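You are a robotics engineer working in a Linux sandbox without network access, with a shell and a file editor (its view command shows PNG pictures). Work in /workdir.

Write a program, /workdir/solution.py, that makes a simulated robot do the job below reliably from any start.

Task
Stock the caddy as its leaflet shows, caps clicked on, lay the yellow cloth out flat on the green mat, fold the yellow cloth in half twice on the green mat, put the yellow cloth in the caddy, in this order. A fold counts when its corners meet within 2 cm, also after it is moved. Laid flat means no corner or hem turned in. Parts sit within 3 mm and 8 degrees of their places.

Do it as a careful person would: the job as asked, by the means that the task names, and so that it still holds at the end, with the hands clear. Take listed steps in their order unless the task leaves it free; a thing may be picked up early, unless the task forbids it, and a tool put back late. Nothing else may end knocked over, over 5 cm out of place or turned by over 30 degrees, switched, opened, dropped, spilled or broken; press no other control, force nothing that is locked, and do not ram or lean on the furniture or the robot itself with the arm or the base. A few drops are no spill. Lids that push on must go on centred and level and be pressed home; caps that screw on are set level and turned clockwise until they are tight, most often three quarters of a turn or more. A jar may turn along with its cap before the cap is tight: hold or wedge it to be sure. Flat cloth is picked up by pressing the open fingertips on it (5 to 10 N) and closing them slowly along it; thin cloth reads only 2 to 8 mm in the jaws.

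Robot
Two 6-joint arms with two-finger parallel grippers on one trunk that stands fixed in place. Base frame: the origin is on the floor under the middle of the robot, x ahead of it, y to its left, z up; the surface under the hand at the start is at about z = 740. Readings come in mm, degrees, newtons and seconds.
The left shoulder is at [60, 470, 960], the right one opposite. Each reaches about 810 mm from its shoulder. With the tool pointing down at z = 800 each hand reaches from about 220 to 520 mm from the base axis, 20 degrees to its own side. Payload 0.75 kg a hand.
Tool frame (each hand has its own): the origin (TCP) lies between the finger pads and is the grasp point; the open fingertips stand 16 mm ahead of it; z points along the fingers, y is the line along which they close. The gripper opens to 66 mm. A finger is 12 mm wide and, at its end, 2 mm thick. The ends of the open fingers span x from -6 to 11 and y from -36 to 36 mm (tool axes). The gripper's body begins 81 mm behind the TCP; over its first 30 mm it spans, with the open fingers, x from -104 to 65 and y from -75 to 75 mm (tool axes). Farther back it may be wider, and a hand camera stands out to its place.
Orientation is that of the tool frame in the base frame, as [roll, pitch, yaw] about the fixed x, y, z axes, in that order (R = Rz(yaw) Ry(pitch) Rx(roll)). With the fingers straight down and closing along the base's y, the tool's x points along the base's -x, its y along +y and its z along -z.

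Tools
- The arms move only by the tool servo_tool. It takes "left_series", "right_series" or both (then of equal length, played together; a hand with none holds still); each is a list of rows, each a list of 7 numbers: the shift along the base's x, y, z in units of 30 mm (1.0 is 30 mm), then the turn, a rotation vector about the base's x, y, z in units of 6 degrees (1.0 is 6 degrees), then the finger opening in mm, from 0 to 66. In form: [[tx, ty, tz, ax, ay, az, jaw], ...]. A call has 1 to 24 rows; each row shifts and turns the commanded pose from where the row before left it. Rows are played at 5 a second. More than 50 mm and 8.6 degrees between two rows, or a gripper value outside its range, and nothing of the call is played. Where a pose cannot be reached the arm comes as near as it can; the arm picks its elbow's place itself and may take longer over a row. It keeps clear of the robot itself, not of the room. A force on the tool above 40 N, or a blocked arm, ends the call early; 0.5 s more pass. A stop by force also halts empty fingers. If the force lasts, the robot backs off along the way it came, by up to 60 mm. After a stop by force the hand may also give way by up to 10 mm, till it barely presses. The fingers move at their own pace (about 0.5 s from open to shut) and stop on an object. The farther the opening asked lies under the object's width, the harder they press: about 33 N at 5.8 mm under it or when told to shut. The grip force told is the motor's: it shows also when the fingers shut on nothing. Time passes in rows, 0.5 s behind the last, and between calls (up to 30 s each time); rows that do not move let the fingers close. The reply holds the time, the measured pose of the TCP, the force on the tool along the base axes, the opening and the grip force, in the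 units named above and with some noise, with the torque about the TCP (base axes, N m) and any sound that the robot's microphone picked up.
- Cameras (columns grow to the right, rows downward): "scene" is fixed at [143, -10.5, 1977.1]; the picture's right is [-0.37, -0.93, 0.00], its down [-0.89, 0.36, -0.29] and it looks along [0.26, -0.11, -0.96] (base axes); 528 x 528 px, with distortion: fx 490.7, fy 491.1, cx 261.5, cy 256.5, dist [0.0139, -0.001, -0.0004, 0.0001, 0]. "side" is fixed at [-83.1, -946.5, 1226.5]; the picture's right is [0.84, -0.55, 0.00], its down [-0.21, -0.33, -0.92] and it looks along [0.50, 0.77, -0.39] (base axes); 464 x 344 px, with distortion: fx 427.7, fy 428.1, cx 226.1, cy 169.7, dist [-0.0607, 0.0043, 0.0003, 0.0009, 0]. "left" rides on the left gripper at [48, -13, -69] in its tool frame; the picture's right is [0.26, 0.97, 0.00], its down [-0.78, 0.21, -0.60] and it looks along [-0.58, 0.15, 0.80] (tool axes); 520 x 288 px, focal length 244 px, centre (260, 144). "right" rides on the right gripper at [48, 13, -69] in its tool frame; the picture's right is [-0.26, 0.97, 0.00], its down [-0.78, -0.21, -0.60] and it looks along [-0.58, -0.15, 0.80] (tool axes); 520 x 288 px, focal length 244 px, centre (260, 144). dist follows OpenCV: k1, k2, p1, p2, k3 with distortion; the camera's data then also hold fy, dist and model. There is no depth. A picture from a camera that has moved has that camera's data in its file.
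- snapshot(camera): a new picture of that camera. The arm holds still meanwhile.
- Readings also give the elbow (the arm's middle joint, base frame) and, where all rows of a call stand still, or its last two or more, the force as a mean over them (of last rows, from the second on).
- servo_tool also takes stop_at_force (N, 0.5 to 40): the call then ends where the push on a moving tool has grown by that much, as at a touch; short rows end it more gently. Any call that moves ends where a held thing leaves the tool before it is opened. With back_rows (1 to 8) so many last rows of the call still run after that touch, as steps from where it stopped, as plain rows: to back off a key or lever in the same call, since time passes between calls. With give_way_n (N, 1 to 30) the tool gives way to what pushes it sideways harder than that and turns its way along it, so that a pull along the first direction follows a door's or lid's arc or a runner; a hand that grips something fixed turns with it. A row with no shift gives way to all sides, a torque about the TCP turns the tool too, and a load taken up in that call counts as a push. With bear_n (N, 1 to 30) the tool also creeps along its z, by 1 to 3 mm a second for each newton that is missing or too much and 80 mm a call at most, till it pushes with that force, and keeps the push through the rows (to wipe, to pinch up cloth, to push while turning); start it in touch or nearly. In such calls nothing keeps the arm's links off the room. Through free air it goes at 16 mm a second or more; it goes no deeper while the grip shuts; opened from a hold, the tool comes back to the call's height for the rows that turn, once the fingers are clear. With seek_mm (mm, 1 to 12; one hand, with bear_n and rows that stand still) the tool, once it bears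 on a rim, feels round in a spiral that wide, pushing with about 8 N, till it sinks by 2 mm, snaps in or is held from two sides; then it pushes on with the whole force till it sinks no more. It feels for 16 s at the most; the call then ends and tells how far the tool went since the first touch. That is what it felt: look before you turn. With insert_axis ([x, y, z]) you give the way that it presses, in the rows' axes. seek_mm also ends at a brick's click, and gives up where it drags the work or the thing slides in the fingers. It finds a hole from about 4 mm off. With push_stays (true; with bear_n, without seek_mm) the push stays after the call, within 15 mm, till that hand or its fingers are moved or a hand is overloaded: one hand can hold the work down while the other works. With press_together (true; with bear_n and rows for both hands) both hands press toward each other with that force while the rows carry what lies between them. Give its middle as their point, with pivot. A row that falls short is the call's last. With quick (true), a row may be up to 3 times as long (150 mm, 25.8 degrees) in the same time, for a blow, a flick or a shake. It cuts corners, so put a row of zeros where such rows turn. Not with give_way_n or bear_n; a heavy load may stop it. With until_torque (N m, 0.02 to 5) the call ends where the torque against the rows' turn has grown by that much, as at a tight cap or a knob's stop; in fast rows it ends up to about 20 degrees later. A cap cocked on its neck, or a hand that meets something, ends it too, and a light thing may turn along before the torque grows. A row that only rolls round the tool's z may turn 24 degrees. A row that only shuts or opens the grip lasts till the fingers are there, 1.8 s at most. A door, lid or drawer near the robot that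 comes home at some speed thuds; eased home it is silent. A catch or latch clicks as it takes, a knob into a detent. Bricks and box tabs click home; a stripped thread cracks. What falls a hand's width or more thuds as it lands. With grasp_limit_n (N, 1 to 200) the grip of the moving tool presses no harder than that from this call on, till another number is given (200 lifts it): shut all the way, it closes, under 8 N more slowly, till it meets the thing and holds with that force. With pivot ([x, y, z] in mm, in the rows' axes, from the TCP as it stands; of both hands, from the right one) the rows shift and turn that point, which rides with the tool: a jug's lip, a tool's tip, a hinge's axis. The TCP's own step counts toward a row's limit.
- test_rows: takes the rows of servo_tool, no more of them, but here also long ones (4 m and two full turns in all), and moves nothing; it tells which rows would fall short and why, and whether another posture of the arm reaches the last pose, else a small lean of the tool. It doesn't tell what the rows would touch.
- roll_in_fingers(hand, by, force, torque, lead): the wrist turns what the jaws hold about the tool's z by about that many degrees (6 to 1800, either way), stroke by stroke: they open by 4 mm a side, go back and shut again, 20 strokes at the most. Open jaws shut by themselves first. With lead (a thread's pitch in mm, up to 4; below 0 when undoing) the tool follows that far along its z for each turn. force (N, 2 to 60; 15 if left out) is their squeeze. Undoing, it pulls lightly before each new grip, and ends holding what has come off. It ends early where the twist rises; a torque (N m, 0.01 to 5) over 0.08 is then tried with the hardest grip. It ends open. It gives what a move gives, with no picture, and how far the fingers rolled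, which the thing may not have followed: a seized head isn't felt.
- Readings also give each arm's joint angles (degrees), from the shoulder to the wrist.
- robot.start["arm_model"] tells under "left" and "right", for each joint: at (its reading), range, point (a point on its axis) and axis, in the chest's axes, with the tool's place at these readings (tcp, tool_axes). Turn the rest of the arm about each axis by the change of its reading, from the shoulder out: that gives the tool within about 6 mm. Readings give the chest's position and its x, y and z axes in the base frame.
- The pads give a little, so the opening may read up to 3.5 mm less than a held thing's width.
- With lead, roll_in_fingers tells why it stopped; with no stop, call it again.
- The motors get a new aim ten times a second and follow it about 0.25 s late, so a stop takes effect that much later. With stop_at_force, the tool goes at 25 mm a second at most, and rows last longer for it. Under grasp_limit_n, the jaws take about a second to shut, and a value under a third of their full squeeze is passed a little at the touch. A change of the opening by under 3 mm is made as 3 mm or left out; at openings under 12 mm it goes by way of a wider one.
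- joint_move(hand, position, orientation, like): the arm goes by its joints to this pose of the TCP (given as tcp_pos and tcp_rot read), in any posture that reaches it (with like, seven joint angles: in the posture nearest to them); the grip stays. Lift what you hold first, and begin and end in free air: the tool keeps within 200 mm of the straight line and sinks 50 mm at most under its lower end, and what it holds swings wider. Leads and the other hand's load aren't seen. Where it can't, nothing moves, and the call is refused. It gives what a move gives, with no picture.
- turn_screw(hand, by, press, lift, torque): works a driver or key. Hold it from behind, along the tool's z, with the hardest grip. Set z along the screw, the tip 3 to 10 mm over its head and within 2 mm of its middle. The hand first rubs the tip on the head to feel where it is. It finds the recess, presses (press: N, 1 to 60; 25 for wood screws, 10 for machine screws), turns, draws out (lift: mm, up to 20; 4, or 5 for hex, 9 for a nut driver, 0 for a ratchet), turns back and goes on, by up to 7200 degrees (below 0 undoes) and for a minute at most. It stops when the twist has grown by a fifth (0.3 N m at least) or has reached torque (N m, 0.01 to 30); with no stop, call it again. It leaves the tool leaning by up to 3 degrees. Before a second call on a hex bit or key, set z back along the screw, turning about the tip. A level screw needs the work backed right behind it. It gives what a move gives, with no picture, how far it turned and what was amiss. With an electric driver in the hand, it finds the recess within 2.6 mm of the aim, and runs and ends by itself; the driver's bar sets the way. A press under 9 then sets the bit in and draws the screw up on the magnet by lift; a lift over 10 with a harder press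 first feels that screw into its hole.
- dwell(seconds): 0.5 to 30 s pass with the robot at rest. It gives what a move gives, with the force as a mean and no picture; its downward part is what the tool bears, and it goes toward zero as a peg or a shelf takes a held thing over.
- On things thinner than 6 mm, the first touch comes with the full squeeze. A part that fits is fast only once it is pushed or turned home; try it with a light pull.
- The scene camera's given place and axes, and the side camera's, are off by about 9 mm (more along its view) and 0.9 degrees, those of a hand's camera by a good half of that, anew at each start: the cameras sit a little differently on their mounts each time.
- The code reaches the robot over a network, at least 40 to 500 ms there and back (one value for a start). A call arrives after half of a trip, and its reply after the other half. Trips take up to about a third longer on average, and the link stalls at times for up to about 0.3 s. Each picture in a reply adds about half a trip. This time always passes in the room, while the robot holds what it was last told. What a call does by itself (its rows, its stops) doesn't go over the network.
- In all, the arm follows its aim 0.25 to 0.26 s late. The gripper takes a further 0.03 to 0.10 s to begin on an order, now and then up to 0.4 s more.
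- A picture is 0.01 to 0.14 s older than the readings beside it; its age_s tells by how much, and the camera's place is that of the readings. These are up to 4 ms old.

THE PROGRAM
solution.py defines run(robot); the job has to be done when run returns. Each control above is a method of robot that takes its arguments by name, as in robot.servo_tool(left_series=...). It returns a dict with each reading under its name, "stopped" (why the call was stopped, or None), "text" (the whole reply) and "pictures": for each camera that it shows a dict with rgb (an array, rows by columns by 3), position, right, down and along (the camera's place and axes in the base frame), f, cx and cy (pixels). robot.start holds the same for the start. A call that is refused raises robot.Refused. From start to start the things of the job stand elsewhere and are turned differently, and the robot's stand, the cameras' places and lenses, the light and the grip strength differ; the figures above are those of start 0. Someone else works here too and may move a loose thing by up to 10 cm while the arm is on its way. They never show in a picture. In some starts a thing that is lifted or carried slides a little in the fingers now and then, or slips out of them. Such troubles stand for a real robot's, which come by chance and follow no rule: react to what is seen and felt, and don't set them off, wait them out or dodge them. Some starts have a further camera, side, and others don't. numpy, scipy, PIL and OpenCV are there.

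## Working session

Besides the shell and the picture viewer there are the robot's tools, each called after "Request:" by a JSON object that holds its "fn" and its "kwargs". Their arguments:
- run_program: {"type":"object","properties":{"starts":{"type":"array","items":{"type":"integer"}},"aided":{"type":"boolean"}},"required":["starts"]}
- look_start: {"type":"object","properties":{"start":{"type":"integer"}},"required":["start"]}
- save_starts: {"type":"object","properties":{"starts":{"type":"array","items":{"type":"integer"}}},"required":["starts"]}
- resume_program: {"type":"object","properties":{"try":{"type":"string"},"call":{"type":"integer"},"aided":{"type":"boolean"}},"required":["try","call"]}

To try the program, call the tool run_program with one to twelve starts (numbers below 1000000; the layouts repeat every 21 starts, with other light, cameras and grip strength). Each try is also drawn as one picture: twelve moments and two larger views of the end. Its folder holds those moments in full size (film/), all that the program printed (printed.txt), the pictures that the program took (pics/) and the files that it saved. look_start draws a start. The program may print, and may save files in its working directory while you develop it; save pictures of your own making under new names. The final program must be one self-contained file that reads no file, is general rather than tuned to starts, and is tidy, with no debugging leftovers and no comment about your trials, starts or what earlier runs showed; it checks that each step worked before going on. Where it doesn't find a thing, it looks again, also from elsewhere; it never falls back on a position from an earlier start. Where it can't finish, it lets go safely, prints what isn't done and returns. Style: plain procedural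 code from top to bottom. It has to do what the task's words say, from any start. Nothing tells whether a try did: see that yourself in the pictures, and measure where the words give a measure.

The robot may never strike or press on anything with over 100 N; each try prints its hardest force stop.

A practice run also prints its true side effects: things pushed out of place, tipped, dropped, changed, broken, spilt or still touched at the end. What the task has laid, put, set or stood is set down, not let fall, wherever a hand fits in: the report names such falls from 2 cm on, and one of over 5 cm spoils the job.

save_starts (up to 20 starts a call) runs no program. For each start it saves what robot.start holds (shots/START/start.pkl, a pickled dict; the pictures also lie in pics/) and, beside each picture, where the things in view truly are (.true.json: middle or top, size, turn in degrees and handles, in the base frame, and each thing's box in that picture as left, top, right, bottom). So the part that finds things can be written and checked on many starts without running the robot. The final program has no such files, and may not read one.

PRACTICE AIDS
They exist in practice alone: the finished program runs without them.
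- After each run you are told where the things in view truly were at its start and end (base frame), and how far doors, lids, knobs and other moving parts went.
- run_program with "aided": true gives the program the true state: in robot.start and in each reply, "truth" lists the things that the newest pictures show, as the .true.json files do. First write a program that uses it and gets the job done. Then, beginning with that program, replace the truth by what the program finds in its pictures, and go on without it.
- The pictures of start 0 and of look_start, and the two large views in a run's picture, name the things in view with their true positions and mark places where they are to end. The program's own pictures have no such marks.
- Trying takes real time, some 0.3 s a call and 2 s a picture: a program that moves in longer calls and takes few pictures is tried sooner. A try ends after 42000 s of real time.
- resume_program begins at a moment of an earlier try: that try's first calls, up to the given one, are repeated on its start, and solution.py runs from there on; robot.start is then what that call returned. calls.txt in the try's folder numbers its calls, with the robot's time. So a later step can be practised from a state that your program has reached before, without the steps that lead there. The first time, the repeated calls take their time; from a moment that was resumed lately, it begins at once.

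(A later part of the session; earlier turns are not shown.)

```bash
cd /workdir && ls && wc -l src/*.py
```

```text
b.sh
build.py
cal1.pkl
cal1.py
cal2.py
cal3.py
cq.py
cr.py
cs.py
cv.py
dev.py
devlog.py
e1.py
e2.py
e3.py
e4.py
e5.py
e6.py
e7.py
ed.py
err.txt
exp
fake.py
final.py
fing.py
fing2.py
flat.pkl
fz.py
kc.py
kz.py
lint.py
lv.py
m2.py
mkcal.py
mont.py
ms.py
nf.py
offl.py
ov.py
pads.pkl
padviews.pkl
pics
pol.py
reg.py
replay.py
rs.py
runs
sh.py
shots
solution.py
src
src_050
src_053
src_059
src_062
start0
strip.py
surveys.pkl
t1.py
t10.py
t11.py
t12.py
t13.py
t14.py
t15.py
t16.py
t17.py
t18.py
t19.py
t2.py
t20.py
t21.py
t22.py
t23.py
t24.py
t25.py
t26.py
t27.py
t28.py
t29.py
t3.py
t30.py
t31.py
t32.py
t33.py
t34.py
t4.py
t40.py
t41.py
t42.py
t43.py
t44.py
t45.py
t46.py
t47.py
t48.py
t49.py
t5.py
t50.py
t51.py
t52.py
t53.py
t54.py
t55.py
t56.py
t57.py
t58.py
t59.py
t6.py
t60.py
t61.py
t62.py
t63.py
t64.py
t65.py
t66.py
t67.py
t68.py
t69.py
t7.py
t70.py
t71.py
t72.py
t73.py
t74.py
t75.py
t76.py
t77.py
t78.py
t79.py
t8.py
t80.py
t81.py
t82.py
t83.py
t84.py
t85.py
t86.py
t87.py
t88.py
t9.py
two.sh
v
v.sh
   275 src/calib.py
    81 src/cam.py
   342 src/cloth.py
   522 src/fold.py
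   105 src/kin.py
    49 src/main.py
   175 src/motion.py
   205 src/parts.py
   498 src/stock.py
    45 src/survey.py
  2297 total
```

```bash
cd /workdir && cat src/head.txt src/main.py src/calib.py src/survey.py
```

```text
"""Stocks the cleaning caddy, then lays the cloth out flat, folds it twice and puts it in the caddy.

Both arms and their cameras are first calibrated on the caddy. Each part is found by its colours and outline, and is
steered into its seat under the eye of both hand cameras. The cloth is lifted and laid down until its outline is a
square with sharp corners. Each fold is looked at before the next step, and one that is askew is done anew.
"""


# ---------------------------------------------------------------- the job

def prepare():
    """Finds the caddy, calibrates both arms and the scene camera on it, and finds the parts."""
    for unsure, needed in ((135, 3), (210, 3), (330, 2)):
        swing(PARKED, OPEN)
        first_sight(look("scene"), (520.0, -150.0, 0.0), 330)
        views = []
        for hand in ("right", "left"):
            seen, fitting = calibrate(hand, unsure * (hand == "right"))
            if fitting < needed:
                break
            views += seen + survey(hand)
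            swing({hand: PARKED[hand]})
        else:
            S["leaflet"] = S["caddy"][0] + 158
            learn_scene()
            return note_parts(views)
    raise Stuck("the caddy was not found")


def draw_back():
    """Sets down whatever a hand still holds, and takes both hands clear."""
    for hand in HANDS:
        if reading(hand, "grasp_force") > 3 and reading(hand, "gripper_width") > SHUT + 0.6:
            p, R = tool_pose(hand)
            go(hand, (at(p, TABLE + 25), R), step=10, stop_at_force=10)
            still([hand], [min(reading(hand, "gripper_width") + 20, OPEN)])
        rise(hand, 930)
    swing(PARKED, OPEN)


def run(robot):
    begin(robot)
    try:
        prepare()
        for name in PROFILES:
            stock(name)
        rise("right", 930)
        stow_cloth()
        print("The caddy is stocked, and the cloth lies folded in it.")
    except Stuck as problem:
        left_over = [name for name in PROFILES if name not in S["seated"]] + ["cloth"]
        print(f"Not finished: {problem}. Still to be put in the caddy: {', '.join(left_over)}.")
    try:
        draw_back()
    except Stuck as problem:
        print(f"The hands could not be drawn back: {problem}.")
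# ---------------------------------------------------------------- colours

def hue_sat_val(view):
    """Hue in degrees, saturation and brightness, with the camera's colour cast taken out once it is known."""
    if "hsv" not in view:
        rgb = view["rgb"].astype(np.float32) * S["gain"].get(view["name"], np.ones(3)).astype(np.float32) / 255
        view["hsv"] = cv2.split(cv2.cvtColor(cv2.GaussianBlur(rgb, (0, 0), 0.7), cv2.COLOR_RGB2HSV))
    return view["hsv"]


def ramp(value, low, high):
    return np.clip((value - low) / (high - low), 0, 1)


def hue_near(hue, middle, width, soft=4.0):
    return ramp(width - np.abs(wrap(hue - middle)), -soft, soft)


def mat_colour(view):
    hue, sat, val = hue_sat_val(view)
    return hue_near(hue, 152, 35) * ramp(sat, 0.15, 0.25) * ramp(val, 0.1, 0.16)


def mat_brightness(view):
    on_mat = mat_colour(view) > 0.9
    return float(np.median(hue_sat_val(view)[2][on_mat])) if on_mat.sum() > 200 else 0.4


# ---------------------------------------------------------------- the caddy, and calibration on it

# In the caddy's own frame: origin under its middle, x towards the rack.
CADDY_LOW, CADDY_HIGH = np.array([-133.0, -100, 0]), np.array([133.0, 100, 28])
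RACK_LOW, RACK_HIGH = np.array([72.0, -97, 4]), np.array([130.0, 97, 26])
TRAY_MIDDLE, TRAY_HALF = np.array([-29.0, 0, 4]), np.array([101.0, 97])
MODEL_SPREAD = np.array([1.2, 0.8, 0.8, 2.5, 2.5, 2.5, 14, 5, 3, 0.4, 0.4, 0.4, 4, 4, 7])


def from_caddy(points, caddy=None):
    x, y, yaw = S["caddy"] if caddy is None else caddy
    return points @ turn([0, 0, yaw]).T + [x, y, TABLE]


def to_caddy(points, caddy=None):
    x, y, yaw = S["caddy"] if caddy is None else caddy
    return (points - [x, y, TABLE]) @ turn([0, 0, yaw])


def camera_in_tool(hand):
    side = 1 if hand == "right" else -1
    u, _, v = np.linalg.svd([[-0.2557 * side, -0.7759, -0.5768], [0.9668, -0.205 * side, -0.1526 * side],
                             [0, -0.5967, 0.8025]])
    return {"R": u @ v, "t": np.array([48, 12.7 * side, -69.5])}


def finger_outline(opening):
    """Samples of the fingertips' edges that the hand's own camera sees, in the tool's frame."""
    out = []
    for side in (-1, 1):
        y = opening / 2
        far, near = np.array([0.1, side * (y + 0.35), 16]), np.array([10.0, side * (y + 0.55), 16.4])
        inner, outer = np.array([-0.347, side * 0.09, -1]), np.array([0.216, side * 0.4, -1])
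        back = near + [0, side * 0.5, 0]
        out += [line_samples(far + inner, far + 25 * inner, [-1, -side, 0], 2),
                line_samples(0.9 * far + 0.1 * near, 0.15 * far + 0.85 * near, [0, -side, 3], 1),
                line_samples(back + outer, back + 19 * outer, [1, side, 1], 2)]
    return np.vstack(out)


def clear_of_fingers(view, opening):
    camera = nudged(dict(view, **camera_in_tool(view["name"])), S["model"][view["name"]][9:])
    hidden = np.zeros(view["rgb"].shape[:2], np.uint8)
    for side in (-1, 1):
        finger = np.array([[0, 0, 16], [10, 1, 16.5], [-24, 6, -54], [22, 22, -26], [28, 24, -40], [27, 24, -52],
                           [27, 4, -52], [-20, 25, -54]])
        pixels = project(camera, (finger + [0, opening / 2, 0]) * [1, side, 1])
        cv2.fillConvexPoly(hidden, cv2.convexHull(np.clip(pixels, -3000, 3000).astype(np.int32)), 1)
    margin = 9 if view["name"] in S["fingers"] else 31
    return (1 - cv2.dilate(hidden, np.ones((margin, margin), np.uint8))).astype(np.float32)


def calibrated(raw, model):
    """A hand camera's view put right by a model: six joint offsets, a shift, and the camera's seat."""
    axes, points, _ = raw["chain"]
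    view = nudged(raw, model[9:])
    for axis, point, offset in list(zip(axes, points, model))[::-1]:
        R = turn(axis * offset)
        view["R"], view["t"] = R @ view["R"], point + R @ (view["t"] - point)
    view["t"] = view["t"] + model[6:9]
    return view


def look(name):
    raw = raw_view(name, call("snapshot", camera=name)["pictures"][name])
    if name not in HANDS:
        return nudged(raw, S["model"][name])
    raw["chain"] = chain(name, read_joints(name))
    raw["free"] = clear_of_fingers(raw, reading(name, "gripper_width"))
    return dict(calibrated(raw, S["model"][name]), raw=raw)


def fit_mount(hand, views):
    """Finds how the camera sits on the hand from the outline of the open fingers."""
    background = np.max([view["rgb"].max(2) for view in views], 0)
    image = cv2.GaussianBlur(np.minimum(background, 130).astype(np.float32), (0, 0), 0.7)
    camera = dict(views[0], **camera_in_tool(hand), free=np.ones(image.shape, np.float32))
    samples, x = finger_outline(OPEN), np.zeros(6)
    for radius in (40, 25, 12, 6, 3):
        pixels, normals, found = find_edges(nudged(camera, x), image, samples, radius, 6)
        edges = samples[found, :3], pixels[found], normals[found]
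        x = least_squares(lambda x: np.r_[softened(edge_errors(nudged(camera, x), *edges), radius / 6),
                                          0.5 * x / MODEL_SPREAD[9:]], x).x
    S["model"][hand][9:] = x
    S["fingers"][hand] = camera, edges


def softened(errors, scale):
    """Errors whose squares grow ever more slowly beyond `scale`, so that strays count little."""
    return np.sign(errors) * scale * np.sqrt(np.log1p((errors / scale)**2))


def grid(xs, ys, z):
    return np.array([[x, y, z] for x in xs for y in ys], float)


def caddy_patches(view):
    """Pairs of points on and round the caddy and a map of the colour that belongs there."""
    _, sat, val = hue_sat_val(view)
    level = mat_brightness(view)
    white = ramp(sat, 0.28, 0.18) * ramp(val, 0.9 * level, 1.2 * level)
    dark = ramp(val, 0.75 * level, 0.55 * level) * ramp(sat, 0.6, 0.45)
    around = np.vstack([grid(np.linspace(-130, 110, 8), (-116, 116), 10), grid([-152], np.linspace(-90, 90, 6), 10)])
    patches = [(grid(np.linspace(-120, 52, 6), np.linspace(-88, 88, 6), 8), white),
               (grid((80, 101, 122), np.linspace(-88, 88, 8), 27), dark), (around, mat_colour(view))]
    return [(points, np.where(view["free"] > 0, cv2.blur(colour, (3, 3)), 0.4)) for points, colour in patches]


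def search_caddy(view, near, within):
    """The caddy's place (x, y, yaw) that best explains a view, and its score from 0 to 1."""
    patches = caddy_patches(view)
    best, score = np.array(near), 0.0
    for reach, step, yaws in ((within, 15, np.arange(-24, 25, 8)), (16, 4, np.arange(-6, 7, 2))):
        shifts = grid(*[np.arange(-reach, reach + 1, step)] * 2, 0)
        centre, score = best, 0.0
        for yaw in yaws:
            caddy = centre + [0, 0, yaw]
            scores = np.mean([sample(colour, project(view, from_caddy(points, caddy) + shifts[:, None]), 0.3, 0).mean(1)
                              for points, colour in patches], 0)
            if scores.max() > score:
                best, score = caddy + shifts[scores.argmax()], scores.max()
    return best, score


def aimed_at_caddy(view, reach, count):
    """The view with its camera turned so that the caddy appears where it is known to be: the likeliest ways."""
    patches = [(from_caddy(points), colour) for points, colour in caddy_patches(view)]
    angles = np.linspace(-reach, reach, 13)
    turns = np.array([[a, b, c, 0, 0, 0] for a in angles for b in angles for c in angles[2:11:2]])
    scores = np.array([sum(sample(colour, project(nudged(view, x), points), 0.4, 0).mean() for points, colour in patches)
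                       for x in turns])
    chosen = []
    for _ in range(count):
        x = turns[scores.argmax()]
        scores[np.linalg.norm(turns - x, axis=1) < 0.35 * reach] = 0
        chosen.append(nudged(view, x))
    return chosen


def greenness(view):
    rgb = view["rgb"] * S["gain"].get(view["name"], np.ones(3))
    return cv2.GaussianBlur((rgb[..., 1] - rgb[..., 0]).astype(np.float32), (0, 0), 0.7)


def brightness(view):
    return cv2.GaussianBlur(view["rgb"].min(2).astype(np.float32), (0, 0), 0.6)


def caddy_edges(view, radius, caddy=None):
    """Points of the caddy's outline and the rack's, in the caddy's frame, with their pixels and normals."""
    eye = to_caddy(view["t"], caddy)
    shell, rack = box_outline(CADDY_LOW, CADDY_HIGH, eye, 6), box_outline(RACK_LOW, RACK_HIGH, eye, 4)
    at_rim = eye + (rack[:, :3] - eye) * ((CADDY_HIGH[2] - eye[2]) / (rack[:, 2:3] - eye[2]))
    hidden = (np.abs(at_rim[:, :2]) > RACK_HIGH[:2] + 0.5).any(1)
    rack[hidden & (rack[:, 0] > RACK_LOW[0]), 2] = CADDY_HIGH[2]
    rack = rack[~hidden | (rack[:, 0] > RACK_LOW[0]) & (rack[:, 5] == 0)]
    R = turn([0, 0, (S["caddy"] if caddy is None else caddy)[2]])
    edges = []
    for samples, image, least in ((shell, greenness(view), 5), (rack, brightness(view), 10)):
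        placed = np.c_[from_caddy(samples[:, :3], caddy), samples[:, 3:6] @ R.T, samples[:, 6:] @ R.T]
        pixels, normals, found = find_edges(view, image, placed, radius, least)
        edges.append((samples[found, :3], pixels[found], normals[found]))
    return tuple(np.vstack(column) for column in zip(*edges))


def fitted_to_caddy(view, radii, spread=(3, 3, 3, 12, 12, 12)):
    """The view with its camera moved so that the caddy's outline fits, and the edges that agree."""
    x = np.zeros(6)
    for radius in radii:
        points, pixels, normals = caddy_edges(nudged(view, x), radius)
        placed = from_caddy(points)
        x = least_squares(lambda x: np.r_[softened(edge_errors(nudged(view, x), placed, pixels, normals), radius / 5),
                                          x / spread], x).x
    good = np.abs(edge_errors(nudged(view, x), placed, pixels, normals)) < 1.0
    return nudged(view, x), (points[good], pixels[good], normals[good])


def adjust(hand, sightings, free_caddy, scale=1.0):
    """Fits a hand's model, and if asked the caddy's place, to the edges seen in several views."""
    camera, fingers = S["fingers"][hand]

    def errors(x):
        caddy = S["caddy"] + x[15:] * free_caddy
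        seen = [edge_errors(calibrated(raw, x[:15]), from_caddy(points, caddy), pixels, normals)
                for raw, (points, pixels, normals) in sightings]
        return np.r_[0.35 * softened(np.concatenate(seen), scale),
                     softened(edge_errors(nudged(camera, x[9:15]), *fingers), 0.5),
                     0.6 * x[:15] / MODEL_SPREAD, 0.001 * x[15:]]

    x = least_squares(errors, np.r_[S["model"][hand], 0, 0, 0], x_scale="jac").x
    S["model"][hand], S["caddy"] = x[:15], S["caddy"] + x[15:] * free_caddy


def learn_colour_cast(name, views):
    floor = from_caddy(grid(np.linspace(-95, 40, 8), np.linspace(-65, 65, 8), 4))
    seen = []
    for view in views:
        pixels = project(view, floor)
        rgb = np.stack([sample(view["rgb"][..., c], pixels, order=0) for c in range(3)], 1).astype(float)
        seen += [c / c.mean() for c, free in zip(rgb, sample(view["free"], pixels, order=0))
                 if free and 0.62 * c.max() < c.min() and 90 < c.max() < 250]
    S["gain"][name] = 1 / np.median(seen, 0) if len(seen) > 10 else np.ones(3)


def first_sight(view, near, within):
    """Finds the caddy in a view whose colour cast is not known yet."""
    found = []
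    for warmth in (-0.1, 0, 0.1, 0.2):
        S["gain"][view["name"]] = np.array([1 - warmth, 1, 1 + warmth])
        found.append(search_caddy(dict(view), near, within))
    dbg("first sight", view["name"], [(c.round(), round(s, 2)) for c, s in found])
    S["caddy"] = max(found, key=lambda option: option[1])[0]
    learn_colour_cast(view["name"], [view])


def calibrate_from(hand, views, free_caddy):
    """Calibrates an arm from its camera's views of the caddy. Returns the number of views that fit well."""
    raws = [view["raw"] for view in views]
    fit_mount(hand, raws)
    learn_colour_cast(hand, views)
    for raw in raws:
        raw["free"] = clear_of_fingers(raw, OPEN)
    sightings = []
    for raw in raws:
        view = calibrated(raw, S["model"][hand])
        fits = [fitted_to_caddy(v, (9, 6, 4, 2.5))[1] for v in [view] + aimed_at_caddy(view, 8, 3)]
        sightings.append((raw, max(fits, key=lambda edges: len(edges[0]))))
    for scale in (20, 2):
        adjust(hand, [sighting for sighting in sightings if len(sighting[1][0]) > 60] or sightings, free_caddy, scale)
    for radius in (4, 2.5):
        sightings = [(raw, caddy_edges(calibrated(raw, S["model"][hand]), radius)) for raw in raws]
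        adjust(hand, sightings, free_caddy)
    views = [calibrated(raw, S["model"][hand]) for raw in raws]
    learn_colour_cast(hand, views)
    agreeing = [(np.abs(edge_errors(view, from_caddy(points), pixels, normals)) < 1).sum()
                for view, (_, (points, pixels, normals)) in zip(views, sightings)]
    dbg("calib", hand, S["model"][hand].round(1), S["caddy"].round(1), np.array(agreeing), np.array([len(s[1][0]) for s in sightings]), S["gain"][hand].round(2).tolist())
    return views, sum(count > 60 for count in agreeing)


def begin(robot):
    S.clear()
    S.update(robot=robot, reading=robot.start, sounds="", gain={}, fingers={}, feet={}, seated=[], held=[],
             jaw={hand: OPEN for hand in HANDS},
             play={hand: np.zeros(6) for hand in HANDS}, push={hand: np.zeros(3) for hand in HANDS},
             model={"left": np.zeros(15), "right": np.zeros(15), "scene": np.zeros(6), "side": np.zeros(6)})


# ---------------------------------------------------------------- looking round

PARKED = {"left": (np.array([375.0, 430, 1010]), tool_frame(-15, 0)),
          "right": (np.array([375.0, -480, 1010]), tool_frame(0, 0))}
# Views of the caddy: azimuth from the line from the shoulder, lean, distance, and the point looked at (caddy's x).
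CALIBRATION_VIEWS = {"right": [(-20, 0, 440, 0), (-55, 0, 400, 0), (-25, 15, 300, 80), (10, 20, 320, 70),
                               (30, 0, 360, 20), (-5, -20, 380, 0)],
                     "left": [(0, 8, 450, 0), (-30, 15, 420, 0), (-8, 28, 390, 20), (9, 12, 420, 40)]}


def radial(hand, point):
    return heading(point[:2] - SHOULDER[hand][:2])


def viewpoint(hand, target, azimuth, lean, distance, lowest=905.0):
    """A reachable pose from which the hand's camera has `target` between the fingers."""
    camera = camera_in_tool(hand)
    for _ in range(30):
        pose = pose_with(camera["t"] + distance * camera["R"][:, 2], target, tool_frame(azimuth, lean))
        if pose[0][2] < lowest:
            distance += 12
        elif np.linalg.norm(pose[0] - HAND_LENGTH * pose[1][:, 2] - SHOULDER[hand]) > 575:
            lean, distance = lean + 2, distance + 4
        elif pose[0][0] < 270 or not reachable(hand, pose):
            lean -= 3
        else:
            break
    return pose


def look_from(hand, pose):
    swing({hand: pose}, OPEN)
    return look(hand)


def calibrate(hand, unsure):
    """Calibrates an arm on the caddy, whose place is unsure by so many mm. Returns the views, and how many fit well."""
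    views, S["model"][hand] = [], np.zeros(15)
    for azimuth, lean, distance, x in CALIBRATION_VIEWS[hand]:
        target = from_caddy(np.array([x, 0.0, 10.0]))
        views.append(look_from(hand, viewpoint(hand, target, radial(hand, target) + azimuth, lean, distance)))
        if unsure and len(views) == 1:
            first_sight(views[0], S["caddy"], unsure)
    return calibrate_from(hand, views, unsure > 0)
```

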